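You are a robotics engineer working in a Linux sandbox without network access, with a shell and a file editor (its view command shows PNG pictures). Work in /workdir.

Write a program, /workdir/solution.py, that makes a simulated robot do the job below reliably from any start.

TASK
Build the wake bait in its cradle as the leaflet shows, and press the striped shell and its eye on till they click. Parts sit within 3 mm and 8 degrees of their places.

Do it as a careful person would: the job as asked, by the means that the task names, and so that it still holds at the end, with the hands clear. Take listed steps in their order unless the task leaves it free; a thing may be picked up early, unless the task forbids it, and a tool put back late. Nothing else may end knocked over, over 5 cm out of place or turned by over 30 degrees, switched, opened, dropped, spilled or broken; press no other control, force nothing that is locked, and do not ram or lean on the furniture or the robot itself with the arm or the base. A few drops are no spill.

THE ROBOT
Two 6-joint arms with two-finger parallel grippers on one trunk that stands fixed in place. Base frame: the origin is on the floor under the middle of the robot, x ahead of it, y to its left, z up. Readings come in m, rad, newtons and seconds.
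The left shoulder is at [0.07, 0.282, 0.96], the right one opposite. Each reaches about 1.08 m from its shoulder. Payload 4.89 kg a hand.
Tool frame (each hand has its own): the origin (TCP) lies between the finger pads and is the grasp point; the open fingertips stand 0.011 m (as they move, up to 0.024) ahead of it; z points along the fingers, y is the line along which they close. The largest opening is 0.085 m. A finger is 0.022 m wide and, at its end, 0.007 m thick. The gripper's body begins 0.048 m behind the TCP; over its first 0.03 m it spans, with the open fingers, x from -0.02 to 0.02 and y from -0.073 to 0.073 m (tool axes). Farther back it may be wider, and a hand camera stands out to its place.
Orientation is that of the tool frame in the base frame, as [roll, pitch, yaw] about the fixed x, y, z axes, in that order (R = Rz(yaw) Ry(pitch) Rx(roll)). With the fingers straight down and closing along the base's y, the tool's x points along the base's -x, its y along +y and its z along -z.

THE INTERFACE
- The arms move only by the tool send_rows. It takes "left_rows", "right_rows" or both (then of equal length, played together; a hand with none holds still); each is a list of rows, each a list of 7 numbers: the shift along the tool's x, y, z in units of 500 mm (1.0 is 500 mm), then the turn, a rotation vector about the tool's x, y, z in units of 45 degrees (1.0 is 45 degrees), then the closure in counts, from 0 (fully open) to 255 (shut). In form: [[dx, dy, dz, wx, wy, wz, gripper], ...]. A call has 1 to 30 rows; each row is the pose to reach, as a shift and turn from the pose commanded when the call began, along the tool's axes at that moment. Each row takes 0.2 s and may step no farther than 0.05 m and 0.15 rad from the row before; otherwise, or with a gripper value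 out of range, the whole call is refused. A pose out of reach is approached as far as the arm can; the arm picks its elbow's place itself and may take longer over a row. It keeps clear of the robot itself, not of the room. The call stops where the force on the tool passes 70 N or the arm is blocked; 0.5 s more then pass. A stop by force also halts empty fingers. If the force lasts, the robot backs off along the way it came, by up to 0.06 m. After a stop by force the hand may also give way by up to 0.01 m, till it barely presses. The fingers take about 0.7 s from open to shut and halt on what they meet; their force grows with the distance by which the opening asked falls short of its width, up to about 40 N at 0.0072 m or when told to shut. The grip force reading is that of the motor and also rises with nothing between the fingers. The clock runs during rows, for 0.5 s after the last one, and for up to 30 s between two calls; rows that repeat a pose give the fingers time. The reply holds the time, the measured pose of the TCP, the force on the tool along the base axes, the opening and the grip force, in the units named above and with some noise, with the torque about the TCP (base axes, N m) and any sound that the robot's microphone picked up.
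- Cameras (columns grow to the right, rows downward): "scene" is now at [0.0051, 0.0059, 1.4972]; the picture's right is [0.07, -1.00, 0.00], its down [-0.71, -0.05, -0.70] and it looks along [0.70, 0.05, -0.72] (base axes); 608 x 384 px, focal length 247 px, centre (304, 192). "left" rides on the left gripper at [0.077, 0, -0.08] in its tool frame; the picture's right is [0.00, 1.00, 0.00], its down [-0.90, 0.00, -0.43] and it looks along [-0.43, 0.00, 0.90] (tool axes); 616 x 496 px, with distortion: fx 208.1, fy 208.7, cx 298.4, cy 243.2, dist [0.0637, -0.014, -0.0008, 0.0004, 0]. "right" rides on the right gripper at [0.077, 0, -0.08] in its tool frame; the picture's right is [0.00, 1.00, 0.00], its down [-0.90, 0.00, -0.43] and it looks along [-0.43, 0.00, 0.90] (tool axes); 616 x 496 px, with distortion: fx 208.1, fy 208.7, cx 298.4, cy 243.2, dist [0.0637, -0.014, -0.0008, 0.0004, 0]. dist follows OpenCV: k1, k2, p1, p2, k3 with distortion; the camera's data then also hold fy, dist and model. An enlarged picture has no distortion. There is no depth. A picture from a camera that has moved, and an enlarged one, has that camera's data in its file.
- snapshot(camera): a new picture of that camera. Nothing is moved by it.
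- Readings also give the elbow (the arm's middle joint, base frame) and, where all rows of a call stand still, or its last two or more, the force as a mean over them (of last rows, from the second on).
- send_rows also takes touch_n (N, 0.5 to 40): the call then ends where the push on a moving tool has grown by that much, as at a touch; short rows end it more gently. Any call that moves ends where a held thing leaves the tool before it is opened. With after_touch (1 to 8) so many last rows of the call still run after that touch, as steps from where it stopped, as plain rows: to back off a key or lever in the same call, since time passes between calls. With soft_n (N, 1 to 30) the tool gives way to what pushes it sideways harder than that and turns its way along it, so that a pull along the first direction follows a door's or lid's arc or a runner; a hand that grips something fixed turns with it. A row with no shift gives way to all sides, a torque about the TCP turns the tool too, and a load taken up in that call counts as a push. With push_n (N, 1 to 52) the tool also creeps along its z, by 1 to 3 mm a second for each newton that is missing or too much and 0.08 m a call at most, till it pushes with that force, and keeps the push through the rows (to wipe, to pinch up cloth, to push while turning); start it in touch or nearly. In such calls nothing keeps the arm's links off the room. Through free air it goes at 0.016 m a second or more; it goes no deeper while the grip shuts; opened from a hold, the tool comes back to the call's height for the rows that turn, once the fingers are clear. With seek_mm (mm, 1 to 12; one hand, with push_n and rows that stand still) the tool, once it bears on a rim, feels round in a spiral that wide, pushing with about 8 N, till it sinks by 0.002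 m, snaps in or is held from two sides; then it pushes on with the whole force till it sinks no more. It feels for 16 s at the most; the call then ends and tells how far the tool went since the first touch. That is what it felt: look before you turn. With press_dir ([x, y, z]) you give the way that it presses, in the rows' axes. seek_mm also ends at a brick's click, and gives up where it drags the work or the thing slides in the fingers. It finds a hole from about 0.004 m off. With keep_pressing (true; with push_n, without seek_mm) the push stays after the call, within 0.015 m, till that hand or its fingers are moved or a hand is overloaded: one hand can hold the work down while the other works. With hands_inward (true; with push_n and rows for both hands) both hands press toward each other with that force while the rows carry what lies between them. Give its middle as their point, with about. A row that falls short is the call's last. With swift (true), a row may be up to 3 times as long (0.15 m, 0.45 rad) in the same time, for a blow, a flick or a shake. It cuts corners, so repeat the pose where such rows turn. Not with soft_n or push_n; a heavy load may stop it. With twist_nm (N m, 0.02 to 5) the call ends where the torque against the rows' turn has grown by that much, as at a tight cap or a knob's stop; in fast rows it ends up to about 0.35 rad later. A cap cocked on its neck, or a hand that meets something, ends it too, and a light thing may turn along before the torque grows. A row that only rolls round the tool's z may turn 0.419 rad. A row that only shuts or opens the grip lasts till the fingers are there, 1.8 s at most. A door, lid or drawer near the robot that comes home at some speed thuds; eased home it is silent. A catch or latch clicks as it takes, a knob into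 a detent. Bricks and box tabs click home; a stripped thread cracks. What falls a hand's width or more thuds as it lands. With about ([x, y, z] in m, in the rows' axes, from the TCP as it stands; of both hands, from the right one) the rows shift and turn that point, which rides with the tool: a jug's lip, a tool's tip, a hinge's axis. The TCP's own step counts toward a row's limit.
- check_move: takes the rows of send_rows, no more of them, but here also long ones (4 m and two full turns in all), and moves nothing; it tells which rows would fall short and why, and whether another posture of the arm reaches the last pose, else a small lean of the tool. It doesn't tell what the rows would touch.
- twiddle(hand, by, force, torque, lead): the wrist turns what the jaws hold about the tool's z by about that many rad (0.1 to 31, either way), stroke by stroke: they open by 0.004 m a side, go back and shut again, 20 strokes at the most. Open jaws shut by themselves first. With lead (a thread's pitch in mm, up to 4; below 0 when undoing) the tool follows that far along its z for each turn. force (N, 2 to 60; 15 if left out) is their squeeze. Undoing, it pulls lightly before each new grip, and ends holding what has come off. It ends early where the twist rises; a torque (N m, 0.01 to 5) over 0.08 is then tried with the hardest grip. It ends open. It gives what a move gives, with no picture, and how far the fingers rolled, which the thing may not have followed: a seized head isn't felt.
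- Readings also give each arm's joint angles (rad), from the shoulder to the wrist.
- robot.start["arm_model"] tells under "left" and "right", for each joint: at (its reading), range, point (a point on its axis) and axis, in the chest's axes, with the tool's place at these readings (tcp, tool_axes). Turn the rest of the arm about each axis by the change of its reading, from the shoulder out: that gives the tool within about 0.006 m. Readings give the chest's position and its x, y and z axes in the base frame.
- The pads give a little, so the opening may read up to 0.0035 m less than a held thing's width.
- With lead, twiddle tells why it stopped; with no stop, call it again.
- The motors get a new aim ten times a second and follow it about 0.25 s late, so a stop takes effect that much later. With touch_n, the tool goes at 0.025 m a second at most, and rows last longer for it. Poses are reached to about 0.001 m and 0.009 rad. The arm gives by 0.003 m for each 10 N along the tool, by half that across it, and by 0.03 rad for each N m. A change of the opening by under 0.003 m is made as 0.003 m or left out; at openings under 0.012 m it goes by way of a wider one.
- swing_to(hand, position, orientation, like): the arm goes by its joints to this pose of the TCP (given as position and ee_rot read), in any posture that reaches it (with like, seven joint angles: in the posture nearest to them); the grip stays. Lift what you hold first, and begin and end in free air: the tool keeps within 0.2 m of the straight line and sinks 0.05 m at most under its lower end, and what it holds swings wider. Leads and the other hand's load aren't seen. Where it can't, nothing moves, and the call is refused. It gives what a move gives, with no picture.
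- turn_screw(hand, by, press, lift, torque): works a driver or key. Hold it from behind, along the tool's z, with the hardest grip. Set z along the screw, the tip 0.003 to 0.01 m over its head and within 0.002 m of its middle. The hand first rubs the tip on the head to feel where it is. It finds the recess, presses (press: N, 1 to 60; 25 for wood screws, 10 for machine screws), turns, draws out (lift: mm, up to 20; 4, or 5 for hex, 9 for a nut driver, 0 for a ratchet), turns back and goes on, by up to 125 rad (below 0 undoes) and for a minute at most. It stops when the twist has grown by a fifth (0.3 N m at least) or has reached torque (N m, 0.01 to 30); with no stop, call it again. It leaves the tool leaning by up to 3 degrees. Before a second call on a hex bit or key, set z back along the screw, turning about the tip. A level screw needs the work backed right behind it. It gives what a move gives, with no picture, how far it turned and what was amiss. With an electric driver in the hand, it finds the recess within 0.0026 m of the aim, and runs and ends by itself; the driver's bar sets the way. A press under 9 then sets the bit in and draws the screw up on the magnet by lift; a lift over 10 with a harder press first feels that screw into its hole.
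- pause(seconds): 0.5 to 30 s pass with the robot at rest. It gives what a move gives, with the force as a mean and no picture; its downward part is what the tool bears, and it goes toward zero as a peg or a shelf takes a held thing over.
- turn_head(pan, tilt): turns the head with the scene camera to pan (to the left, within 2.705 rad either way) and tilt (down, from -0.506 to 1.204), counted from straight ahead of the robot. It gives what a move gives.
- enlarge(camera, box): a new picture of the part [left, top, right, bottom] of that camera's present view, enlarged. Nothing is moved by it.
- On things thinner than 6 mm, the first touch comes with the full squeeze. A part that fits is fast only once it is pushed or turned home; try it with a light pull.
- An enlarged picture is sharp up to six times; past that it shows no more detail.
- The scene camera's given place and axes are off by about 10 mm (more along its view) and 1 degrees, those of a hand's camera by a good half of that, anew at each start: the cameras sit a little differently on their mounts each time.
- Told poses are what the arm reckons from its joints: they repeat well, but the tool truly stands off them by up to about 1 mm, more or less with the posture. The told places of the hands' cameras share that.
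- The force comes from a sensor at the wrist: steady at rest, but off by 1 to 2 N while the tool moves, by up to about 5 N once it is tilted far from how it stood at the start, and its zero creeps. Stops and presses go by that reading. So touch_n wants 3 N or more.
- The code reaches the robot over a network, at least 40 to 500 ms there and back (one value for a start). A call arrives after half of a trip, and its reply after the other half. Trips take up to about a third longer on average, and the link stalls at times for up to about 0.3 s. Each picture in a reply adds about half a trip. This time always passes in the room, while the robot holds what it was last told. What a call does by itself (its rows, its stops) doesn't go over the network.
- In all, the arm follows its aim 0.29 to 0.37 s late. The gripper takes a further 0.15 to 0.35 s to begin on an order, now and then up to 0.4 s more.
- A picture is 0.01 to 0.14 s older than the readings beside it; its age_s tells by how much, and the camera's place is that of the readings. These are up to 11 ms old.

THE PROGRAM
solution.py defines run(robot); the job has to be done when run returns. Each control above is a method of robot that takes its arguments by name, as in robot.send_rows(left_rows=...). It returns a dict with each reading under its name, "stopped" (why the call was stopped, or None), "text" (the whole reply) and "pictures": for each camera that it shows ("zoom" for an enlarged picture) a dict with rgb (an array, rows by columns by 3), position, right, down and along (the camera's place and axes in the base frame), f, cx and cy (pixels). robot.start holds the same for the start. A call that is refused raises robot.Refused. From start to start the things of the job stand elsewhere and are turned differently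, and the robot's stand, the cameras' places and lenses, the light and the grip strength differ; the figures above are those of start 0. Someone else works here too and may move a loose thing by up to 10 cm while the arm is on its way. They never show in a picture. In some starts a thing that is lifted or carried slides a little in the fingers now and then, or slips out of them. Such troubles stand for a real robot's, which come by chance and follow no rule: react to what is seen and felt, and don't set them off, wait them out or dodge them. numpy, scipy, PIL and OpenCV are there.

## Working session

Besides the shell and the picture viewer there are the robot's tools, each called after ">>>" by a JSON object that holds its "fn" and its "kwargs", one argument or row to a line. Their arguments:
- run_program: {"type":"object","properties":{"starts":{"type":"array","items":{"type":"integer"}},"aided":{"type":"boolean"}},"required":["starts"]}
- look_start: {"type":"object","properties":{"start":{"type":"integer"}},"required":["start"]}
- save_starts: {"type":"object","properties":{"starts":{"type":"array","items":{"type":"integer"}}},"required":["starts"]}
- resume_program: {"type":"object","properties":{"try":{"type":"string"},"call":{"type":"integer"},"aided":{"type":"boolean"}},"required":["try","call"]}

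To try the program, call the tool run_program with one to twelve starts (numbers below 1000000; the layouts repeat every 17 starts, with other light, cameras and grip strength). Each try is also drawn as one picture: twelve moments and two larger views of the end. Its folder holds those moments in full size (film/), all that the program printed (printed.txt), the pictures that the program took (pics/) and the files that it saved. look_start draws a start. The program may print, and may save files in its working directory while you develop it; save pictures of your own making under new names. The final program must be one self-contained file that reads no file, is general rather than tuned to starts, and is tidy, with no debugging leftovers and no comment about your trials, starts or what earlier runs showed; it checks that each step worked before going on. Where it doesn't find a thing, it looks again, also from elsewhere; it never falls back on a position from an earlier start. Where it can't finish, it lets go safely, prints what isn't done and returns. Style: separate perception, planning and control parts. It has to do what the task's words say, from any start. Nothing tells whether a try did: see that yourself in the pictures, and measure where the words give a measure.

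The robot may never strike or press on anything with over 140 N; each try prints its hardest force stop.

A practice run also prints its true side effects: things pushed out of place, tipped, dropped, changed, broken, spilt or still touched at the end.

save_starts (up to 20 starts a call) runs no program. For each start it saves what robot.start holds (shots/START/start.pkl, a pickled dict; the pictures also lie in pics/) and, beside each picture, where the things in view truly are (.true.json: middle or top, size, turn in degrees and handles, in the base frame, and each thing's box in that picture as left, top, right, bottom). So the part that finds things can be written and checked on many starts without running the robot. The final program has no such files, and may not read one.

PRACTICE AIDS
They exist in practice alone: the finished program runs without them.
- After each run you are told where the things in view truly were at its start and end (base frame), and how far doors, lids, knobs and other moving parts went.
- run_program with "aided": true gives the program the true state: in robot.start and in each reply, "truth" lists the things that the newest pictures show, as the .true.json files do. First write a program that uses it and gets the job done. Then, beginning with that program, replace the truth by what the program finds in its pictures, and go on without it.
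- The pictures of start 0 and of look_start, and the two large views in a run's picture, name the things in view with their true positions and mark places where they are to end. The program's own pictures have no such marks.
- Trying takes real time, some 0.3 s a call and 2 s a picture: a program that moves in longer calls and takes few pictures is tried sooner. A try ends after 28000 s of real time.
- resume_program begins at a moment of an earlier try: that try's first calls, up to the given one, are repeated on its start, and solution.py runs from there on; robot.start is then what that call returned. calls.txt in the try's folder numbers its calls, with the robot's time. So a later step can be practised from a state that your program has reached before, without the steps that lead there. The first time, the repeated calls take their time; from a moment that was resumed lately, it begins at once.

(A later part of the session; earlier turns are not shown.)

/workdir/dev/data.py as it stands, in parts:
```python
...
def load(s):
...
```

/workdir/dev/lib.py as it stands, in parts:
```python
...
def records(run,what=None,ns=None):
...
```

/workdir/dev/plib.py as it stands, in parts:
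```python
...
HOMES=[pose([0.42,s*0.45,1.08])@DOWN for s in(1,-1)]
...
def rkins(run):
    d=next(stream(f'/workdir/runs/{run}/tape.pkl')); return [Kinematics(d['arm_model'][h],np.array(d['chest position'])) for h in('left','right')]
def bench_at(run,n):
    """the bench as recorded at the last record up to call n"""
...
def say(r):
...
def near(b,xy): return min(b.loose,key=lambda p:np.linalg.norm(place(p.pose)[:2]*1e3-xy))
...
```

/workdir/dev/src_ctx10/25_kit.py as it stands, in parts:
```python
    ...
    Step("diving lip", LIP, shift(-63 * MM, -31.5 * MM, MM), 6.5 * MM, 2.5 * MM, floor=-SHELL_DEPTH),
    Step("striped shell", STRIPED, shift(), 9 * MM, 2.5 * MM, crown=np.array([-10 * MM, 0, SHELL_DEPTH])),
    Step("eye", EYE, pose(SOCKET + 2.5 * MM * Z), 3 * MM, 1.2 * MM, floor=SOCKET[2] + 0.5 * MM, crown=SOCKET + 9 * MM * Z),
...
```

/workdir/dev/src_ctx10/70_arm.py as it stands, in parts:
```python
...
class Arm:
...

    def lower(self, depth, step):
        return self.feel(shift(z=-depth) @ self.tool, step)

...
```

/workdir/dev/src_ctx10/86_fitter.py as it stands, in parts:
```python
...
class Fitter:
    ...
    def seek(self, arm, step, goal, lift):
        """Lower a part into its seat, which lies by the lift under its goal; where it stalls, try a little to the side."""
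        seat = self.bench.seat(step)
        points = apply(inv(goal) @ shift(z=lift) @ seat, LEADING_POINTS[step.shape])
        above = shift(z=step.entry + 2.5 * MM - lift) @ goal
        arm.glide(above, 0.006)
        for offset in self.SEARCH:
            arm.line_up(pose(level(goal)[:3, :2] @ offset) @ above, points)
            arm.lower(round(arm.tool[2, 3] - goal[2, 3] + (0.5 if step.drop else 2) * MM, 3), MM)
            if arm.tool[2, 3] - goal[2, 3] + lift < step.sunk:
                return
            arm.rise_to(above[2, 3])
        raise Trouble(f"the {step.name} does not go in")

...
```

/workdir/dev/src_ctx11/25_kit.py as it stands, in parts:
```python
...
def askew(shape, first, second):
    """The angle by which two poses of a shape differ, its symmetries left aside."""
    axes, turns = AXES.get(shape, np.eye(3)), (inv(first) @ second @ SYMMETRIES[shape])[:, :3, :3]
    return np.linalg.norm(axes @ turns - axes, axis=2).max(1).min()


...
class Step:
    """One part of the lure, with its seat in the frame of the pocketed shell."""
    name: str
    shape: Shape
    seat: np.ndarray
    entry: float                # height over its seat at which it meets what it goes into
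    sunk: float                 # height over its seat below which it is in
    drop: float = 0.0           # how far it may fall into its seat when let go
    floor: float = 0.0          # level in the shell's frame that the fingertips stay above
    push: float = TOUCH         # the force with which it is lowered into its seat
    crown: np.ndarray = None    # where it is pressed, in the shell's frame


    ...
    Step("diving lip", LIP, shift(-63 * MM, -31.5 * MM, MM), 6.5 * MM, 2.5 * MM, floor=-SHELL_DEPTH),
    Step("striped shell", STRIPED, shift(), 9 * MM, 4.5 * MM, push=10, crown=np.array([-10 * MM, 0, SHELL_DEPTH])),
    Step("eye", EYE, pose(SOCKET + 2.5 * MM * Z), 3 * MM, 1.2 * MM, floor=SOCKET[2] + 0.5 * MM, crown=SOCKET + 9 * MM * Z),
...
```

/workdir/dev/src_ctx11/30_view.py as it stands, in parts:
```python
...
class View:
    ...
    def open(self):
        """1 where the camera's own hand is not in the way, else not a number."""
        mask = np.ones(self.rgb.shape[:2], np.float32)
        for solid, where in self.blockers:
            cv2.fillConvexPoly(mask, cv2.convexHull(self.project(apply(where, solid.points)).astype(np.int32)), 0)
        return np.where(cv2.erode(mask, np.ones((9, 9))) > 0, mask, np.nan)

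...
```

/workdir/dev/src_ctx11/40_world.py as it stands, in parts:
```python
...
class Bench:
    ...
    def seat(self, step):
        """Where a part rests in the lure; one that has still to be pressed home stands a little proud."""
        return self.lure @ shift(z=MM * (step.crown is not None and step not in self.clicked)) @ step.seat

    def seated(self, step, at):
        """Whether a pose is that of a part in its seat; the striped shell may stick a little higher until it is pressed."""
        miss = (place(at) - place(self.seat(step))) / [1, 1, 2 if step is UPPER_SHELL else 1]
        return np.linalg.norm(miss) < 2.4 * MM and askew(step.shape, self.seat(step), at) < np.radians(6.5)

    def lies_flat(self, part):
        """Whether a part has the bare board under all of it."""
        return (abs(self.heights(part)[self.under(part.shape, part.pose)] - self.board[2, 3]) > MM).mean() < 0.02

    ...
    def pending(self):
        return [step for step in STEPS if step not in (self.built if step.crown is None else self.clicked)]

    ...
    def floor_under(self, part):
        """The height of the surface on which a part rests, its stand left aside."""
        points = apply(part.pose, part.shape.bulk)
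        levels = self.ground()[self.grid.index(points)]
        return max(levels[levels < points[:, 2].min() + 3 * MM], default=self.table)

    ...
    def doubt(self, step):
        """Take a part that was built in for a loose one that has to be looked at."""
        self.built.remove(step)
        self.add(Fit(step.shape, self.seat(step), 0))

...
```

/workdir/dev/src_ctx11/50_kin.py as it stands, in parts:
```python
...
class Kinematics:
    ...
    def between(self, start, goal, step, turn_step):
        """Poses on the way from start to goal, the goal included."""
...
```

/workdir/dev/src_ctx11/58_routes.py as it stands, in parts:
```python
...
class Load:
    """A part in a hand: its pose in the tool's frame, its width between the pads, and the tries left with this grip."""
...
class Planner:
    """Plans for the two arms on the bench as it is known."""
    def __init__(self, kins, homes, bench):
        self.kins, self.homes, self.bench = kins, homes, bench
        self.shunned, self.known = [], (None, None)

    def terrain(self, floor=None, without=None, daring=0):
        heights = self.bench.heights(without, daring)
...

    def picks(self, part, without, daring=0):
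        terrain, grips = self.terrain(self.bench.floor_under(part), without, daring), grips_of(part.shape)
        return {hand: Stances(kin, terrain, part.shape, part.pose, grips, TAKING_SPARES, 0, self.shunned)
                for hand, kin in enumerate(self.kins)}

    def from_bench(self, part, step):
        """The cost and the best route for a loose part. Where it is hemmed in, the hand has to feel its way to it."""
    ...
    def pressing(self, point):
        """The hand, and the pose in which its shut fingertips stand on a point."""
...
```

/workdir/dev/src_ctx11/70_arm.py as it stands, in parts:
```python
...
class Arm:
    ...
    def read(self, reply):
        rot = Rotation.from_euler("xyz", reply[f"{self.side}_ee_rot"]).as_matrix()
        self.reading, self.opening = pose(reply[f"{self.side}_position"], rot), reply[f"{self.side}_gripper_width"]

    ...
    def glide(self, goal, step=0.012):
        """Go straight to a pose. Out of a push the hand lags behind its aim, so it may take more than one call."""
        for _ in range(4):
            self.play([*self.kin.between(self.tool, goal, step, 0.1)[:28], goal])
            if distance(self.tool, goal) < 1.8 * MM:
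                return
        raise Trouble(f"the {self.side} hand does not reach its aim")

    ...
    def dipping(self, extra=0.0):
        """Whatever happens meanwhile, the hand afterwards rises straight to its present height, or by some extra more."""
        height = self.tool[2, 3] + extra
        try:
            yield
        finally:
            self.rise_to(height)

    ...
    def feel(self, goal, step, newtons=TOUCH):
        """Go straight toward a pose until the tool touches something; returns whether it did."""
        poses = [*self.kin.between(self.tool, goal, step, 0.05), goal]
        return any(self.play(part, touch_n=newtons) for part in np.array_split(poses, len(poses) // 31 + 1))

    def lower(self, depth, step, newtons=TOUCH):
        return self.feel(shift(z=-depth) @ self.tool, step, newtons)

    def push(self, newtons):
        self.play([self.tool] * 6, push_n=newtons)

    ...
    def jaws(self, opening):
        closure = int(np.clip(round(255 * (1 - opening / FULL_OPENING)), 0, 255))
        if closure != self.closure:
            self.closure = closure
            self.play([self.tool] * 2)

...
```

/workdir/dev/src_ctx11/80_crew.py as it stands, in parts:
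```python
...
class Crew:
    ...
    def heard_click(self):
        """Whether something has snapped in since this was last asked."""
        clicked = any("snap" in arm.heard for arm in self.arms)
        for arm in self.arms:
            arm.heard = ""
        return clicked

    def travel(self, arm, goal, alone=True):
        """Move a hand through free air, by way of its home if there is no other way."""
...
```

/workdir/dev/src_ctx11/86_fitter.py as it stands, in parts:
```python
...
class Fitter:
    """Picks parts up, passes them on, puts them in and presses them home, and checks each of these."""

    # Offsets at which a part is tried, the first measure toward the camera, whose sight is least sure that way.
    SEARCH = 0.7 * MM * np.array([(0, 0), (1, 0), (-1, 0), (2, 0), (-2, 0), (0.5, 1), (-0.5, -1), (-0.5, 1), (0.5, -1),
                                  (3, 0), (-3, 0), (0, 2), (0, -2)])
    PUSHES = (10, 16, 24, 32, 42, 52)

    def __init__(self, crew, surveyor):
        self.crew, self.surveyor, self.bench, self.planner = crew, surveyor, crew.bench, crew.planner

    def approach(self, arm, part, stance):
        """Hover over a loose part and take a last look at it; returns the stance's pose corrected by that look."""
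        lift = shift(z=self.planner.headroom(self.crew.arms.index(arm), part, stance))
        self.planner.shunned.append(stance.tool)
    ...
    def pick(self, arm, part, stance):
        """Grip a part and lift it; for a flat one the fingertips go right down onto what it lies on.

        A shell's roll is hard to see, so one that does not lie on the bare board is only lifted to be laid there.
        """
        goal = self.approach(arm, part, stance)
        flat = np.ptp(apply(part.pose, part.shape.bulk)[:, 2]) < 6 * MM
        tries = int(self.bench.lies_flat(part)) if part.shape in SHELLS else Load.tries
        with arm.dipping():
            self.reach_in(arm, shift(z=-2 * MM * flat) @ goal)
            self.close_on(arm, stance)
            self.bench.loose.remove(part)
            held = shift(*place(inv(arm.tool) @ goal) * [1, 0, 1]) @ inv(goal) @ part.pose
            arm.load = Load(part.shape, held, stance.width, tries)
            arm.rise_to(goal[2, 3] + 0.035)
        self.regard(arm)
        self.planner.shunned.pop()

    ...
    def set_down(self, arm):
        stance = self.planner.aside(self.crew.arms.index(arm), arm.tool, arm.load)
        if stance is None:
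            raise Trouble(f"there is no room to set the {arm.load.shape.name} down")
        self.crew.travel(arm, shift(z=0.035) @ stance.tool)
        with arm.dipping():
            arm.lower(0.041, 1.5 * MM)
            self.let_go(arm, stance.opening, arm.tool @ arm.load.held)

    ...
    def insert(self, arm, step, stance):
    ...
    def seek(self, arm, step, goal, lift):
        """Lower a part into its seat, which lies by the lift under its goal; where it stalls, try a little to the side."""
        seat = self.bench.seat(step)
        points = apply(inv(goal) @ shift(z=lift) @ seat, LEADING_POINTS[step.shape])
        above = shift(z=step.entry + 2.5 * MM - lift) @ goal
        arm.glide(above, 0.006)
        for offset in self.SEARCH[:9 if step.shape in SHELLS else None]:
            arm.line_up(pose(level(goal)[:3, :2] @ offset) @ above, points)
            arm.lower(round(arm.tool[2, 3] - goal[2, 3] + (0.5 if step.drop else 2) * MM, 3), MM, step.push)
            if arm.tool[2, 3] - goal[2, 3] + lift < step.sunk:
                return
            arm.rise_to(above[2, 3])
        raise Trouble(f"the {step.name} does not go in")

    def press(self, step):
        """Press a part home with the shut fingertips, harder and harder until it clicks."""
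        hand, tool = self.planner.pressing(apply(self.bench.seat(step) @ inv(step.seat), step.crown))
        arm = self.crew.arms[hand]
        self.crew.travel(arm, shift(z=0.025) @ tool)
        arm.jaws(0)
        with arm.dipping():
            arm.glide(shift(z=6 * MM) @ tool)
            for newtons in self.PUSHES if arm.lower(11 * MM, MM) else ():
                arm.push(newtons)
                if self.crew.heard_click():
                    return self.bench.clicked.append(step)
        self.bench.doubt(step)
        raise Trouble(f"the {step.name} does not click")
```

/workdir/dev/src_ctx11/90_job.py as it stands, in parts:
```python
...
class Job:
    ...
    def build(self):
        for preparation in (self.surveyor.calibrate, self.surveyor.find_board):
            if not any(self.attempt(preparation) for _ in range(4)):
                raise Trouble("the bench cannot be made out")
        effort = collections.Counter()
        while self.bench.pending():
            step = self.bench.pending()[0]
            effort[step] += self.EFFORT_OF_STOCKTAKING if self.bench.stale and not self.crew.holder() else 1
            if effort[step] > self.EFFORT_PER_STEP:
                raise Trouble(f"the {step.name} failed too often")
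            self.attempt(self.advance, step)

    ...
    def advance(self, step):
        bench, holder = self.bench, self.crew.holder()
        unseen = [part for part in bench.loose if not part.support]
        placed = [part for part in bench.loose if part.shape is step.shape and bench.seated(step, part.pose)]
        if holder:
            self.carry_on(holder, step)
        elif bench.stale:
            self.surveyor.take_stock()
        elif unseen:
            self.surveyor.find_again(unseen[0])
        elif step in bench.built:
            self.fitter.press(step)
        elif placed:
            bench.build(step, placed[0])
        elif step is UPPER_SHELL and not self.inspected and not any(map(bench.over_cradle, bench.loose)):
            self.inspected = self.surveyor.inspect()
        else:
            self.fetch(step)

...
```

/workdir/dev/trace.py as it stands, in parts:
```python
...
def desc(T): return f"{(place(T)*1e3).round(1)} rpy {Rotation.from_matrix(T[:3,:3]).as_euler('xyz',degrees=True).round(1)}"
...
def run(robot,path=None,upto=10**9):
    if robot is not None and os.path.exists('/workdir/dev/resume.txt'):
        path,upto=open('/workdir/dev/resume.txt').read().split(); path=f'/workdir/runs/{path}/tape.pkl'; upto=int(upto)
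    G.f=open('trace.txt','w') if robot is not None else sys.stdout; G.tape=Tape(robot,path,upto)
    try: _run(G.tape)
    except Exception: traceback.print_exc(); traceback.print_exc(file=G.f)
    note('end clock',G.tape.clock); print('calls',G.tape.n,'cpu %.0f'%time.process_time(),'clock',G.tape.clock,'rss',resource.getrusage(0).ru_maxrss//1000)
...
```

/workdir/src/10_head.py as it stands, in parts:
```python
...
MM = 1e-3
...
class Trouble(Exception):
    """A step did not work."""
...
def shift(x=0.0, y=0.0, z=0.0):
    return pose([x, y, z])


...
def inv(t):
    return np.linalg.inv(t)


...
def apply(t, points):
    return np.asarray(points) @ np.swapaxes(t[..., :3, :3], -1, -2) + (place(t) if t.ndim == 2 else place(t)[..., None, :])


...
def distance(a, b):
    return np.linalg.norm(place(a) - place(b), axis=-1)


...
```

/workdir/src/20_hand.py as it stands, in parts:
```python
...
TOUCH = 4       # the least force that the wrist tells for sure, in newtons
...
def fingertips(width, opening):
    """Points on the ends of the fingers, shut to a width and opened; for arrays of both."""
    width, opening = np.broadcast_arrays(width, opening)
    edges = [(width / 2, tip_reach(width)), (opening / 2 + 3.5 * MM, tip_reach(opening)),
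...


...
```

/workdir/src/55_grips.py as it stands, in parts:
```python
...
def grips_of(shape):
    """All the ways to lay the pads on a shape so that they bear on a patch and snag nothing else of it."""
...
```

```bash
cd /workdir; python3 - <<'EOF'
import sys; sys.path.insert(0,'/workdir/dev'); from ed import *
sub('src/25_kit.py','''    push: float = TOUCH         # the force with which it is lowered into its seat
''','')
sub('src/25_kit.py','9 * MM, 4.5 * MM, push=10, crown','9 * MM, 2.5 * MM, crown')
between('src/40_world.py','    def seated(','    def lies_flat','''    def seated(self, step, at):
        """Whether a pose is that of a part in its seat."""
        return distance(at, self.seat(step)) < 2.4 * MM and askew(step.shape, self.seat(step), at) < np.radians(6.5)

''')
sub('src/86_fitter.py',', 3), MM, step.push)',', 3), MM)')
sub('src/70_arm.py','''    def lower(self, depth, step, newtons=TOUCH):
        return self.feel(shift(z=-depth) @ self.tool, step, newtons)''','''    def lower(self, depth, step):
        return self.feel(shift(z=-depth) @ self.tool, step)''')
sub('src/86_fitter.py','PUSHES = (10, 16, 24, 32, 42, 52)','PUSHES = (10, 16, 24, 32, 40, 46, 52)')
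sub('src/86_fitter.py','''crew.bench, crew.planner

    def approach''','''crew.bench, crew.planner
        self.vain_presses = 0       # since a part was last picked up

    def approach''')
sub('src/86_fitter.py','''            arm.load = Load(part.shape, held, stance.width, tries)
''','''            arm.load, self.vain_presses = Load(part.shape, held, stance.width, tries), 0
''')
between('src/86_fitter.py','    def press(',None,'''    def press(self, step):
        """Press a part home with the shut fingertips, harder and harder until it clicks; one that stands too high is not forced."""
        crown = apply(self.bench.seat(step) @ inv(step.seat), step.crown)
        hand, tool = self.planner.pressing(crown)
        arm = self.crew.arms[hand]
        self.crew.travel(arm, shift(z=0.025) @ tool)
        arm.jaws(0)
        with arm.dipping():
            arm.glide(shift(z=8 * MM) @ tool)
            ready = arm.lower(13 * MM, MM) and apply(arm.tool, fingertips(0, 0))[:, 2].min() < crown[2] + 2.2 * MM
            for newtons in self.PUSHES if ready else ():
                arm.push(newtons)
                if self.crew.heard_click():
                    return self.bench.clicked.append(step)
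        self.vain_presses += 1
        self.bench.doubt(step)
        raise Trouble(f"the {step.name} does not click")


''')
sub('src/90_job.py','        elif placed:\n','        elif placed and self.fitter.vain_presses < 2:\n')
EOF
cat src/50_kin.py | sed -n 1,159p
```

```text
# ======================================================================================
# Planning: reach, clearance and paths
# ======================================================================================

class Kinematics:
    """Closed-form joint angles of one arm in its elbow-up posture."""

    def __init__(self, model, chest):
        moving = [0, 1, 3, 4, 5, 6]
        points, axes = np.array(model["point"])[moving] + chest, unit(np.array(model["axis"])[moving])
        tcp, ahead = np.array(model["tcp"]) + chest, np.array(model["tool_axes"][2])
        self.limits = np.array(model["range"])[moving]
        self.base = points[0]
        self.upper, self.fore = (np.linalg.norm(np.cross(points[i + 1] - points[i], axes[1])) for i in (1, 2))
        self.link = abs((points[5] - points[4]) @ axes[4])
        self.hand = (tcp - points[4]) @ ahead
        self.offset = (tcp - self.hand * ahead - self.base) @ axes[1]
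        self.mirror = np.sign(axes[0][2])

    def solve(self, tool):
        """For tool poses: the room left to the limits (m), the shoulder's pan, the hand's roll, and the wrist's joints."""
        ahead = tool[..., :3, 2]
        wrist = place(tool) - self.hand * ahead
        v = wrist - self.base
        pan = np.arctan2(v[..., 1], v[..., 0]) - np.arcsin(np.clip(self.offset / np.hypot(v[..., 0], v[..., 1]), -1, 1))
        forward = np.stack([np.cos(pan), np.sin(pan), 0 * pan], -1)
        side = np.cross(Z, forward)
        link = unit(np.cross(ahead, side))
        inner = wrist - self.link * link
        out, up = ((inner - self.base) * forward).sum(-1), (inner - self.base)[..., 2]
        span = np.hypot(out, up)
        roll = np.arctan2(-(tool[..., :3, 0] * np.cross(link, ahead)).sum(-1), -(tool[..., :3, 0] * link).sum(-1))
        room = np.minimum.reduce([self.upper + self.fore - span, span - 0.25,
                                  0.1 * (self.limits[5, 1] - abs(roll)),
                                  0.1 * (0.93 - abs((ahead * side).sum(-1)))])
        outer = inner - self.offset * side
        joints = np.stack([wrist, inner, outer, outer + 0.2 * (self.base + 0.1 * Z - outer)], -2)
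        return room, pan, roll, joints

    def room(self, tool):
        return self.solve(tool)[0]

    def split(self, tool):
        """A tool pose as its lean (a rotation vector) and its yaw, unwound the way the wrist has to turn."""
        lean = swing(-Z, tool[..., :3, 2])
        _, pan, roll, _ = self.solve(tool)
        near = pan + roll
        return rotvec(lean), near + wrap(heading(inv(lean) @ tool @ DOWN) - near)

    def between(self, start, goal, step, turn_step):
        """Poses on the way from start to goal, the goal included."""
        (lean0, yaw0), (lean1, yaw1) = self.split(start), self.split(goal)
        travel = place(goal) - place(start)
        angle = np.linalg.norm(lean1 - lean0) + abs(yaw1 - yaw0)
        count = max(1, int(np.ceil(max(np.linalg.norm(travel) / step, angle / turn_step))))
        s = np.arange(1, count + 1) / count
        rot = turn(lean0 + s[:, None] * (lean1 - lean0)) @ tool_turn(yaw0 + s * (yaw1 - yaw0))
        return pose(place(start) + s[:, None] * travel, rot[:, :3, :3])


class Terrain:
    """Heights of what stands on the bench, for asking how near a point comes to anything above a floor level."""

    RADII = np.array([0, 1, 2, 3, 4, 6, 8, 11, 15, 20, 26]) * MM

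    def __init__(self, grid, heights, floor):
        self.grid, self.floor = grid, floor
        levels = [np.where(heights > floor + 1.5 * MM, heights, 0).astype(np.float32)]
        for radius, last in zip(self.RADII[1:], self.RADII):
            source, growth = (levels[0], radius) if radius < 5 * MM else (levels[-1], radius - last)
            levels.append(cv2.dilate(source, grid.disc(growth)))
        self.levels = np.stack(levels, -1)
        self.sideways = np.r_[0, self.RADII[:-1] + grid.cell / 2]

    def gap(self, points):
        rows, columns = self.grid.index(points)
        gaps = np.full(rows.shape, self.RADII[-1])
        near = points[..., 2] < self.levels[rows, columns, -1] + self.RADII[-1]
        above = points[near][:, 2:] - self.levels[rows[near], columns[near]]
        gaps[near] = np.hypot(self.sideways, above.clip(0)).min(1)
        return gaps

    def clearance(self, kin, tools, opening, sweep=0.0):
        """How near the hand and wrist come to anything, for each tool pose."""
        points, berths = hand_points(round(opening / MM), round(sweep / MM))
        wrist = (kin.solve(tools)[3][:, :, None] + WRIST_BULGE).reshape(len(tools), -1, 3)
        return np.minimum((self.gap(apply(tools, points)) - berths).min(1), self.gap(wrist).min(1) - 10 * MM)


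def cheapest(costs, size=60):
    """The indices of the finite costs from the least upward, in batches."""
    order = np.argsort(costs)[:np.isfinite(costs).sum()]
    return [order[i:i + size] for i in range(0, len(order), size)]


def arm_cloud(kin, tool, opening):
    """A search tree of points over a hand and its wrist."""
    wrist = (kin.solve(tool)[3][:, None] + np.vstack([WRIST_BULGE, -WRIST_BULGE])).reshape(-1, 3)
    return cKDTree(np.vstack([apply(tool, hand_points(round(opening / MM))[0]), wrist]))


def plan_path(kin, start, goal, opening, terrain, other, load=np.zeros((1, 3))):
    """Tool poses that lead from start to goal clear of the terrain and of the other arm's points.

    The load is given as points in the tool's frame.
    """
    def gaps(tools):
        near = np.vstack([hand_points(round(opening / MM))[0][::7], load])
        apart = other.query(apply(tools, near), distance_upper_bound=0.03)[0].min(1)
        return np.minimum.reduce([terrain.clearance(kin, tools, opening), terrain.gap(apply(tools, load)).min(1), apart])

    def raised(tool, height, retreat):
        return nudged(tool, np.r_[unit((kin.base - place(tool)) * [1, 1, 0]) * retreat + max(height - tool[2, 3], 0) * Z, 0 * X])

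    def sideways(tools, tool):
        return np.linalg.norm((place(tools) - place(tool))[:, :2], axis=1) + 0.1 * np.linalg.norm(rotvec(tools @ inv(tool)), axis=1)

    start_gap, goal_gap = gaps(np.array([start, goal]))
    low, high = sorted((start[2, 3], goal[2, 3]))
    heights = [0, *(low + np.array([0.02, 0.045, 0.08, 0.12, 0.17])), high, high + 0.05]
    for retreat, height in itertools.product((0, 0.06, 0.15, 0.25), sorted(heights)):
        stops = [start, raised(start, height, 0), raised(start, height, retreat),
                 raised(goal, height, retreat), raised(goal, height, 0), goal]
        if retreat > 0.1:
            stops[1], stops[4] = raised(start, start[2, 3] + 0.02, 0), raised(goal, goal[2, 3] + 0.02, 0)
        legs = [(a, b) for a, b in zip(stops, stops[1:]) if not np.allclose(a, b)] or [(start, goal)]
        fine = np.vstack([kin.between(a, b, 0.008, 0.06) for a, b in legs])
        if kin.room(fine).min() < min(1 * MM, kin.room(start) - MM):
            continue
        needed = np.minimum(start_gap + 0.2 * sideways(fine, start), goal_gap + 0.2 * sideways(fine, goal)) - MM
        if (gaps(fine) >= np.minimum(needed, 12 * MM)).all():
            return np.vstack([[*kin.between(a, b, 0.035, 0.12), b] for a, b in legs])
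    raise Trouble("there is no free way for the hand")


def plan_view(kin, mount, yaw, target, direction, reach, terrain, bearing=0.12):
    """A tool pose of about this yaw whose camera sees a target from about the given direction and distance.

    Bearing is the angle from the tool's z toward the fingers at which the target should appear.
    Returns the pose and its cost, which is infinite if there is none.
    """
    rays = tilts(((0.15, 6), (0.3, 8), (0.5, 10), (0.75, 12)))[:, :3, :3] @ unit(direction)
    open_to_sight = terrain.gap(target + rays[:, None] * np.linspace(0.05, reach, 30)[:, None]).min(1) > 0
    rays = rays[(rays[:, 2] > 0.45) & (open_to_sight | ~open_to_sight.any())]
    turns = pairs(tilts(((0.2, 6), (0.4, 10), (0.6, 12))), spins(24) @ DOWN)[:, :3, :3]
    rays, turns = np.repeat(rays, len(turns), 0), np.tile(turns, (len(rays), 1, 1))
    tools = pose(target + reach * rays - turns @ place(mount), turns)
    local = -np.einsum("nji,nj->ni", turns, rays)
    off = np.hypot(1.5 * (np.arctan2(-local[:, 0], local[:, 2]) - bearing), np.arctan2(local[:, 1], local[:, 2]))
    room, pan, roll, _ = kin.solve(tools)
    cost = (4 * angle_between(rays, direction) + 3 * off ** 2 + 0.5 * angle_between(turns[:, :, 2], -Z)
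            + 0.15 * abs(pan + roll - yaw) + 0.3 * ramp(room, 0.03, 0.005))
    for batch in cheapest(np.where((room > 5 * MM) & (off < 0.45), cost, np.inf)):
        free = batch[terrain.clearance(kin, tools[batch], FULL_OPENING) > 14 * MM]
        if len(free):
            return tools[free[0]], cost[free[0]]
    return None, np.inf
```

```bash
cd /workdir; python3 - <<'EOF'
import sys; sys.path.insert(0,'/workdir/dev'); from ed import *
sub('src/58_routes.py','''        self.shunned, self.known = [], (None, None)
''','''        self.shunned, self.known = [], (None, None)
        self.given_up = []      # the widths of the grips that ended in setting a part aside, in the present step
''')
sub('src/58_routes.py','''    def picks(self, part, without, daring=0):
        terrain, grips = self.terrain(self.bench.floor_under(part), without, daring), grips_of(part.shape)
''','''    def grips(self, shape):
        """The grips of a shape; those of a kind that was given up more than once cost more."""
        grips = grips_of(shape)
        extra = (np.isclose(grips.widths[:, None], self.given_up).sum(1) - 1).clip(0)
        return replace(grips, costs=grips.costs + extra - extra.min()) if extra.any() else grips

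    def picks(self, part, without, daring=0):
        terrain, grips = self.terrain(self.bench.floor_under(part), without, daring), self.grips(part.shape)
''')
sub('src/86_fitter.py','''        self.crew.travel(arm, shift(z=0.035) @ stance.tool)
''','''        self.planner.given_up.append(arm.load.width)
        self.crew.travel(arm, shift(z=0.035) @ stance.tool)
''')
sub('src/90_job.py','''            step = self.bench.pending()[0]
''','''            step = self.bench.pending()[0]
            if step not in effort:
                self.planner.given_up.clear()
''')
EOF
cat > /tmp/c5.py <<'EOF'
exec(open('/workdir/dev/plib.py').read())
run='031_start11'; b=bench_at(run,376); P=Planner(rkins(run),HOMES,b)
h=near(b,(845,98)); print(desc(h.pose))
r=next(records(run,['approach'],[379])); h.pose=r['pose']
for k in range(4):
    t0=time.time(); c,rt=P.from_bench(h,b.pending()[0]); print(round(c,2),say(rt),round(time.time()-t0)); P.given_up.append(rt.pick.width)
EOF
python3 /tmp/c5.py; python3 dev/build.py dev/trace.py dev/record.py; ls dev/resume.txt; df -h /workdir | tail -1
```

```text
[891.1 -35.6 749.3] rpy [ -0.1  -0.1 -92.1]
inf NONE 1
/dev/vda        252G  9.3G   72G  12% /
Traceback (most recent call last):
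  File "/tmp/c5.py", line 6, in <module>
    t0=time.time(); c,rt=P.from_bench(h,b.pending()[0]); print(round(c,2),say(rt),round(time.time()-t0)); P.given_up.append(rt.pick.width)
                                                                                                                            ^^^^^^^
AttributeError: 'NoneType' object has no attribute 'pick'
ls: cannot access 'dev/resume.txt': No such file or directory
```

```bash
cd /workdir; sed -i 's/bench_at(run,376)/bench_at(run,379)/' /tmp/c5.py; python3 /tmp/c5.py
```

```text
[844.7  97.7 754. ] rpy [90.   0.2 60. ]
4.07 L w2 lean 0/0 yaw 60 o12 u27 v3 HANDOVER 90 1
4.07 L w2 lean 0/0 yaw 60 o12 u27 v3 HANDOVER 90 1
4.87 L w10 lean 0/0 yaw 150 o20 u-14 v3 HANDOVER 89 2
4.87 L w10 lean 0/0 yaw 150 o20 u-14 v3 HANDOVER 89 1
```

>>> {"fn": "run_program", "kwargs": {
  "starts": [32,33,20,22,28,40],
  "aided": true
}}

```text
start 32: the program ran to its end; ended at 1028 s after 540 calls; force stops 0; side effects: none; picture: runs/032_start32/film.png
truly, at the start (base frame, m): lure cradle middle [0.736, 0.048, 0.764], turned -76.0 degrees; pocketed lure shell middle [0.921, 0.131, 0.758], turned -69.0 degrees; ballast slug middle [0.799, 0.216, 0.758], turned -54.0 degrees; rattle ball middle [0.671, 0.205, 0.767], turned -90.0 degrees; ballast slug middle [0.808, 0.287, 0.758], turned -84.0 degrees; rattle ball middle [0.721, 0.205, 0.767], turned -90.0 degrees; ballast slug middle [0.828, 0.253, 0.758], turned 169.0 degrees; rattle ball middle [0.771, 0.205, 0.767], turned -90.0 degrees; hook hanger middle [0.604, -0.187, 0.745], turned 109.0 degrees; hook hanger middle [0.749, -0.112, 0.758], turned -150.0 degrees; hook hanger middle [0.943, -0.147, 0.758], turned -106.0 degrees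; hook hanger middle [0.628, -0.229, 0.752], turned 10.0 degrees; diving lip middle [0.73, -0.22, 0.768], turned -90.0 degrees; striped lure shell middle [0.891, -0.085, 0.758], turned -92.0 degrees; lure eye middle [0.707, -0.188, 0.756], turned -47.0 degrees; folded teal t-shirt middle [0.782, -0.402, 0.792], turned -90.0 degrees
truly, at the end (base frame, m): lure cradle middle [0.736, 0.048, 0.764], turned -76.0 degrees; pocketed lure shell middle [0.737, 0.047, 0.774], turned -75.0 degrees; ballast slug middle [0.723, 0.066, 0.782], turned -152.0 degrees; rattle ball middle [0.749, 0.037, 0.783], turned -52.0 degrees; ballast slug middle [0.729, 0.043, 0.782], turned 124.0 degrees; rattle ball middle [0.743, 0.06, 0.783], turned 28.0 degrees; ballast slug middle [0.735, 0.019, 0.782], turned -37.0 degrees; rattle ball middle [0.737, 0.083, 0.783], turned -93.0 degrees; hook hanger middle [0.76, -0.04, 0.782], turned -75.0 degrees; hook hanger middle [0.705, 0.086, 0.782], turned -165.0 degrees; hook hanger middle [0.713, 0.134, 0.782], turned 106.0 degrees; hook hanger middle [0.735, -0.008, 0.782], turned -164.0 degrees; diving lip middle [0.691, 0.101, 0.782], turned -77.0 degrees; striped lure shell middle [0.736, 0.047, 0.791], turned -75.0 degrees; lure eye middle [0.726, 0.111, 0.801], turned 100.0 degrees
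Setback: the left hand fell short of its way.
The wake bait is built; the striped shell and the eye have clicked.
calls 540 cpu 130 clock 1027.7 rss 694

start 33: the program ran to its end; ended at 1174 s after 493 calls; force stops 0; side effects: none; picture: runs/032_start33/film.png
truly, at the start (base frame, m): lure cradle middle [0.836, 0.025, 0.764], turned -90.0 degrees; pocketed lure shell middle [0.991, 0.155, 0.758], turned -88.0 degrees; ballast slug middle [0.753, 0.237, 0.758], turned -172.0 degrees; rattle ball middle [0.771, 0.205, 0.767], turned -90.0 degrees; ballast slug middle [0.756, 0.08, 0.758], turned 141.0 degrees; rattle ball middle [0.821, 0.205, 0.767], turned -90.0 degrees; ballast slug middle [0.753, -0.001, 0.758], turned -65.0 degrees; rattle ball middle [0.871, 0.205, 0.767], turned -90.0 degrees; hook hanger middle [0.945, -0.221, 0.758], turned -27.0 degrees; hook hanger middle [0.934, -0.099, 0.758], turned -125.0 degrees; hook hanger middle [0.8, -0.122, 0.758], turned 36.0 degrees; hook hanger middle [0.894, -0.222, 0.762], turned 39.0 degrees; diving lip middle [0.83, -0.22, 0.768], turned -90.0 degrees; striped lure shell middle [1.033, -0.142, 0.758], turned 83.0 degrees; lure eye middle [0.855, -0.183, 0.756], turned -50.0 degrees; folded teal t-shirt middle [0.882, -0.402, 0.792], turned -90.0 degrees
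truly, at the end (base frame, m): lure cradle middle [0.836, 0.025, 0.764], turned -90.0 degrees; pocketed lure shell middle [0.837, 0.024, 0.774], turned -89.0 degrees; ballast slug middle [0.828, 0.046, 0.782], turned 53.0 degrees; rattle ball middle [0.846, 0.059, 0.783], turned -176.0 degrees; ballast slug middle [0.828, 0.022, 0.782], turned 82.0 degrees; rattle ball middle [0.846, 0.035, 0.783], turned -127.0 degrees; rattle ball middle [0.846, 0.011, 0.783], turned 165.0 degrees; hook hanger middle [0.835, 0.114, 0.782], turned 92.0 degrees; hook hanger middle [0.815, 0.07, 0.782], turned 179.0 degrees; hook hanger middle [0.838, -0.066, 0.782], turned -89.0 degrees; hook hanger middle [0.821, -0.028, 0.782], turned 180.0 degrees; diving lip middle [0.805, 0.087, 0.782], turned -90.0 degrees; striped lure shell middle [0.836, 0.024, 0.791], turned -90.0 degrees; lure eye middle [0.842, 0.088, 0.801], turned -168.0 degrees
The wake bait is built; the striped shell and the eye have clicked.
calls 493 cpu 97 clock 1174.1 rss 900

start 20: the program ran to its end; ended at 1331 s after 526 calls; force stops 0; side effects: wb hanger3 is still touched; picture: runs/032_start20/film.png
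truly, at the start (base frame, m): lure cradle middle [0.717, 0.052, 0.764], turned 90.0 degrees; pocketed lure shell middle [0.885, 0.127, 0.758], turned 94.0 degrees; ballast slug middle [0.775, 0.314, 0.749], turned 60.0 degrees; rattle ball middle [0.671, 0.205, 0.767], turned -90.0 degrees; ballast slug middle [0.612, 0.227, 0.746], turned -93.0 degrees; rattle ball middle [0.721, 0.205, 0.767], turned -90.0 degrees; ballast slug middle [0.631, 0.272, 0.758], turned -75.0 degrees; rattle ball middle [0.771, 0.205, 0.767], turned -90.0 degrees; hook hanger middle [0.597, 0.049, 0.745], turned 148.0 degrees; hook hanger middle [0.948, 0.021, 0.758], turned 106.0 degrees; hook hanger middle [0.801, -0.125, 0.754], turned 90.0 degrees; hook hanger middle [0.836, -0.266, 0.745], turned 14.0 degrees; diving lip middle [0.73, -0.22, 0.768], turned -90.0 degrees; striped lure shell middle [0.867, -0.122, 0.758], turned -94.0 degrees; lure eye middle [0.727, -0.247, 0.756], turned 22.0 degrees; teal t-shirt middle [0.776, 0.464, 0.779], its own corners (two of the hem, then the upper outer ends) [[0.771, 0.383, 0.746], [0.753, 0.459, 0.745], [0.874, 0.48, 0.745], [0.703, 0.403, 0.747]], the middle of its top edge [0.829, 0.555, 0.746], 17% lying open
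truly, at the end (base frame, m): lure cradle middle [0.717, 0.052, 0.764], turned 91.0 degrees; pocketed lure shell middle [0.717, 0.051, 0.774], turned 91.0 degrees; ballast slug middle [0.775, 0.314, 0.749], turned 60.0 degrees; rattle ball middle [0.671, 0.205, 0.767], turned -90.0 degrees; ballast slug middle [0.612, 0.227, 0.746], turned -93.0 degrees; rattle ball middle [0.721, 0.205, 0.767], turned -90.0 degrees; ballast slug middle [0.631, 0.272, 0.758], turned -75.0 degrees; rattle ball middle [0.771, 0.205, 0.767], turned -90.0 degrees; hook hanger middle [0.738, 0.006, 0.782], turned 4.0 degrees; hook hanger middle [0.733, 0.104, 0.782], turned 2.0 degrees; hook hanger middle [0.903, -0.279, 0.779], turned 15.0 degrees; diving lip middle [0.73, -0.22, 0.768], turned -90.0 degrees; striped lure shell middle [0.867, -0.122, 0.758], turned -94.0 degrees; folded teal t-shirt middle [0.782, -0.402, 0.792], turned -90.0 degrees; folded teal t-shirt middle [0.789, -0.403, 0.75], turned -91.0 degrees; folded teal t-shirt middle [0.786, -0.407, 0.771], turned -89.0 degrees
Setback: the pocketed shell is not where it was.
Setback: there is no free way for the hand.
Setback: there is no free way for the hand.
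Setback: there is no free way for the hand.
Setback: there is no free way for the hand.
Setback: there is no free way for the hand.
Setback: there is no free way for the hand.
Setback: there is no free way for the hand.
Setback: there is no free way for the hand.
Setback: there is no free way for the hand.
Setback: there is no free way for the hand.
Setback: there is no free way for the hand.
Setback: there is no free way for the hand.
Setback: there is no free way for the hand.
Setback: there is no free way for the hand.
Setback: there is no free way for the hand.
Setback: there is no free way for the hand.
Setback: there is no free way for the hand.
Setback: there is no free way for the hand.
Setback: there is no free way for the hand.
Stopped: the tail hanger failed too often.
Setback: there is no free way for the hand.
Setback: there is no free way for the hand.
Not done: tail hanger, front slug, middle slug, rear slug, middle ball, front ball, rear ball, diving lip, striped shell, eye.
calls 526 cpu 237 clock 1330.6 rss 732

start 22: the program ran to its end; ended at 1337 s after 659 calls; force stops 0; side effects: none; picture: runs/032_start22/film.png
truly, at the start (base frame, m): lure cradle middle [0.786, 0.075, 0.764], turned -90.0 degrees; pocketed lure shell middle [0.922, 0.238, 0.758], turned -101.0 degrees; ballast slug middle [0.833, 0.287, 0.758], turned -16.0 degrees; rattle ball middle [0.721, 0.255, 0.767], turned -90.0 degrees; ballast slug middle [0.703, 0.15, 0.758], turned -176.0 degrees; rattle ball middle [0.771, 0.255, 0.767], turned -90.0 degrees; ballast slug middle [0.684, 0.216, 0.758], turned -171.0 degrees; rattle ball middle [0.821, 0.255, 0.767], turned -90.0 degrees; hook hanger middle [0.761, -0.196, 0.758], turned 157.0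 degrees; hook hanger middle [0.858, -0.087, 0.758], turned -25.0 degrees; hook hanger middle [0.821, -0.102, 0.766], turned -90.0 degrees; hook hanger middle [0.684, -0.178, 0.758], turned -166.0 degrees; diving lip middle [0.78, -0.17, 0.768], turned -90.0 degrees; striped lure shell middle [0.941, -0.035, 0.758], turned -92.0 degrees; lure eye middle [0.726, -0.128, 0.756], turned 3.0 degrees; teal t-shirt middle [0.826, 0.514, 0.779], its own corners (two of the hem, then the upper outer ends) [[0.821, 0.433, 0.746], [0.803, 0.509, 0.745], [0.924, 0.53, 0.745], [0.753, 0.453, 0.747]], the middle of its top edge [0.879, 0.605, 0.746], 17% lying open
truly, at the end (base frame, m): lure cradle middle [0.786, 0.075, 0.764], turned -90.0 degrees; pocketed lure shell middle [0.786, 0.075, 0.774], turned -89.0 degrees; ballast slug middle [0.777, 0.096, 0.782], turned -2.0 degrees; rattle ball middle [0.796, 0.085, 0.783], turned -29.0 degrees; ballast slug middle [0.777, 0.073, 0.782], turned -87.0 degrees; rattle ball middle [0.795, 0.109, 0.783], turned -141.0 degrees; ballast slug middle [0.778, 0.048, 0.782], turned -100.0 degrees; rattle ball middle [0.796, 0.062, 0.783], turned -137.0 degrees; hook hanger middle [0.787, -0.015, 0.782], turned -90.0 degrees; hook hanger middle [0.784, 0.165, 0.782], turned 91.0 degrees; hook hanger middle [0.771, 0.023, 0.782], turned -179.0 degrees; diving lip middle [0.754, 0.137, 0.783], turned -90.0 degrees; striped lure shell middle [0.786, 0.075, 0.791], turned -89.0 degrees; lure eye middle [0.792, 0.139, 0.801], turned -131.0 degrees
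Setback: a part slipped out of the right hand.
The wake bait is built; the striped shell and the eye have clicked.
calls 659 cpu 147 clock 1336.9 rss 598

start 28: the program ran to its end; ended at 1001 s after 509 calls; force stops 0; side effects: none; picture: runs/032_start28/film.png
truly, at the start (base frame, m): lure cradle middle [0.736, 0.075, 0.764], turned -90.0 degrees; pocketed lure shell middle [0.891, 0.205, 0.758], turned -88.0 degrees; ballast slug middle [0.88, 0.346, 0.758], turned 169.0 degrees; rattle ball middle [0.671, 0.255, 0.767], turned -90.0 degrees; ballast slug middle [0.638, 0.309, 0.758], turned -116.0 degrees; rattle ball middle [0.721, 0.255, 0.767], turned -90.0 degrees; ballast slug middle [0.631, 0.103, 0.758], turned 113.0 degrees; rattle ball middle [0.771, 0.255, 0.767], turned -90.0 degrees; hook hanger middle [0.719, -0.117, 0.758], turned 65.0 degrees; hook hanger middle [0.965, 0.016, 0.758], turned -63.0 degrees; hook hanger middle [0.829, 0.089, 0.758], turned -90.0 degrees; hook hanger middle [0.839, -0.222, 0.745], turned -8.0 degrees; diving lip middle [0.73, -0.17, 0.768], turned -90.0 degrees; striped lure shell middle [0.891, -0.035, 0.758], turned -92.0 degrees; lure eye middle [0.702, -0.2, 0.756], turned 58.0 degrees; folded teal t-shirt middle [0.782, -0.352, 0.792], turned -90.0 degrees
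truly, at the end (base frame, m): lure cradle middle [0.736, 0.075, 0.764], turned -90.0 degrees; pocketed lure shell middle [0.736, 0.075, 0.774], turned -89.0 degrees; ballast slug middle [0.727, 0.097, 0.782], turned 8.0 degrees; rattle ball middle [0.746, 0.061, 0.783], turned 4.0 degrees; ballast slug middle [0.727, 0.072, 0.782], turned -34.0 degrees; rattle ball middle [0.745, 0.109, 0.783], turned 60.0 degrees; ballast slug middle [0.728, 0.048, 0.782], turned -6.0 degrees; rattle ball middle [0.745, 0.085, 0.783], turned -149.0 degrees; hook hanger middle [0.721, 0.023, 0.782], turned -179.0 degrees; hook hanger middle [0.714, 0.12, 0.782], turned -179.0 degrees; hook hanger middle [0.733, 0.165, 0.782], turned 91.0 degrees; hook hanger middle [0.738, -0.015, 0.782], turned -88.0 degrees; diving lip middle [0.704, 0.137, 0.782], turned -90.0 degrees; striped lure shell middle [0.735, 0.075, 0.791], turned -88.0 degrees; lure eye middle [0.74, 0.139, 0.801], turned 144.0 degrees
The wake bait is built; the striped shell and the eye have clicked.
calls 509 cpu 110 clock 1000.9 rss 735

start 40: the program ran to its end; ended at 1110 s after 551 calls; force stops 0; side effects: none; picture: runs/032_start40/film.png
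truly, at the start (base frame, m): lure cradle middle [0.786, 0.025, 0.764], turned -90.0 degrees; pocketed lure shell middle [0.941, 0.155, 0.758], turned -88.0 degrees; ballast slug middle [0.993, 0.237, 0.758], turned 21.0 degrees; rattle ball middle [0.721, 0.205, 0.767], turned -90.0 degrees; ballast slug middle [0.883, 0.291, 0.758], turned -94.0 degrees; rattle ball middle [0.771, 0.205, 0.767], turned -90.0 degrees; ballast slug middle [0.707, 0.293, 0.758], turned 164.0 degrees; rattle ball middle [0.821, 0.205, 0.767], turned -90.0 degrees; hook hanger middle [0.683, -0.036, 0.758], turned 75.0 degrees; hook hanger middle [0.8, -0.136, 0.766], turned 73.0 degrees; hook hanger middle [0.922, -0.252, 0.758], turned -29.0 degrees; diving lip middle [0.78, -0.22, 0.768], turned -90.0 degrees; striped lure shell middle [0.941, -0.085, 0.758], turned -92.0 degrees; lure eye middle [0.734, -0.245, 0.756], turned 171.0 degrees; folded teal t-shirt middle [0.832, -0.402, 0.792], turned -90.0 degrees; folded teal t-shirt middle [0.836, -0.407, 0.771], turned -89.0 degrees
truly, at the end (base frame, m): lure cradle middle [0.786, 0.025, 0.764], turned -90.0 degrees; pocketed lure shell middle [0.787, 0.026, 0.774], turned -89.0 degrees; ballast slug middle [0.778, 0.048, 0.782], turned 156.0 degrees; rattle ball middle [0.796, 0.013, 0.783], turned -66.0 degrees; ballast slug middle [0.778, 0.023, 0.782], turned 103.0 degrees; rattle ball middle [0.795, 0.06, 0.783], turned 22.0 degrees; ballast slug middle [0.778, 0.0, 0.782], turned 31.0 degrees; rattle ball middle [0.796, 0.036, 0.783], turned 9.0 degrees; hook hanger middle [0.771, -0.026, 0.782], turned -179.0 degrees; hook hanger middle [0.784, 0.116, 0.782], turned 92.0 degrees; hook hanger middle [0.788, -0.064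, 0.782], turned -89.0 degrees; hook hanger middle [0.765, 0.071, 0.782], turned -178.0 degrees; diving lip middle [0.753, 0.089, 0.782], turned -90.0 degrees; striped lure shell middle [0.786, 0.026, 0.791], turned -89.0 degrees; lure eye middle [0.792, 0.09, 0.801], turned 105.0 degrees
Setback: a part slipped out of the left hand.
The wake bait is built; the striped shell and the eye have clicked.
calls 551 cpu 130 clock 1110.4 rss 743
```

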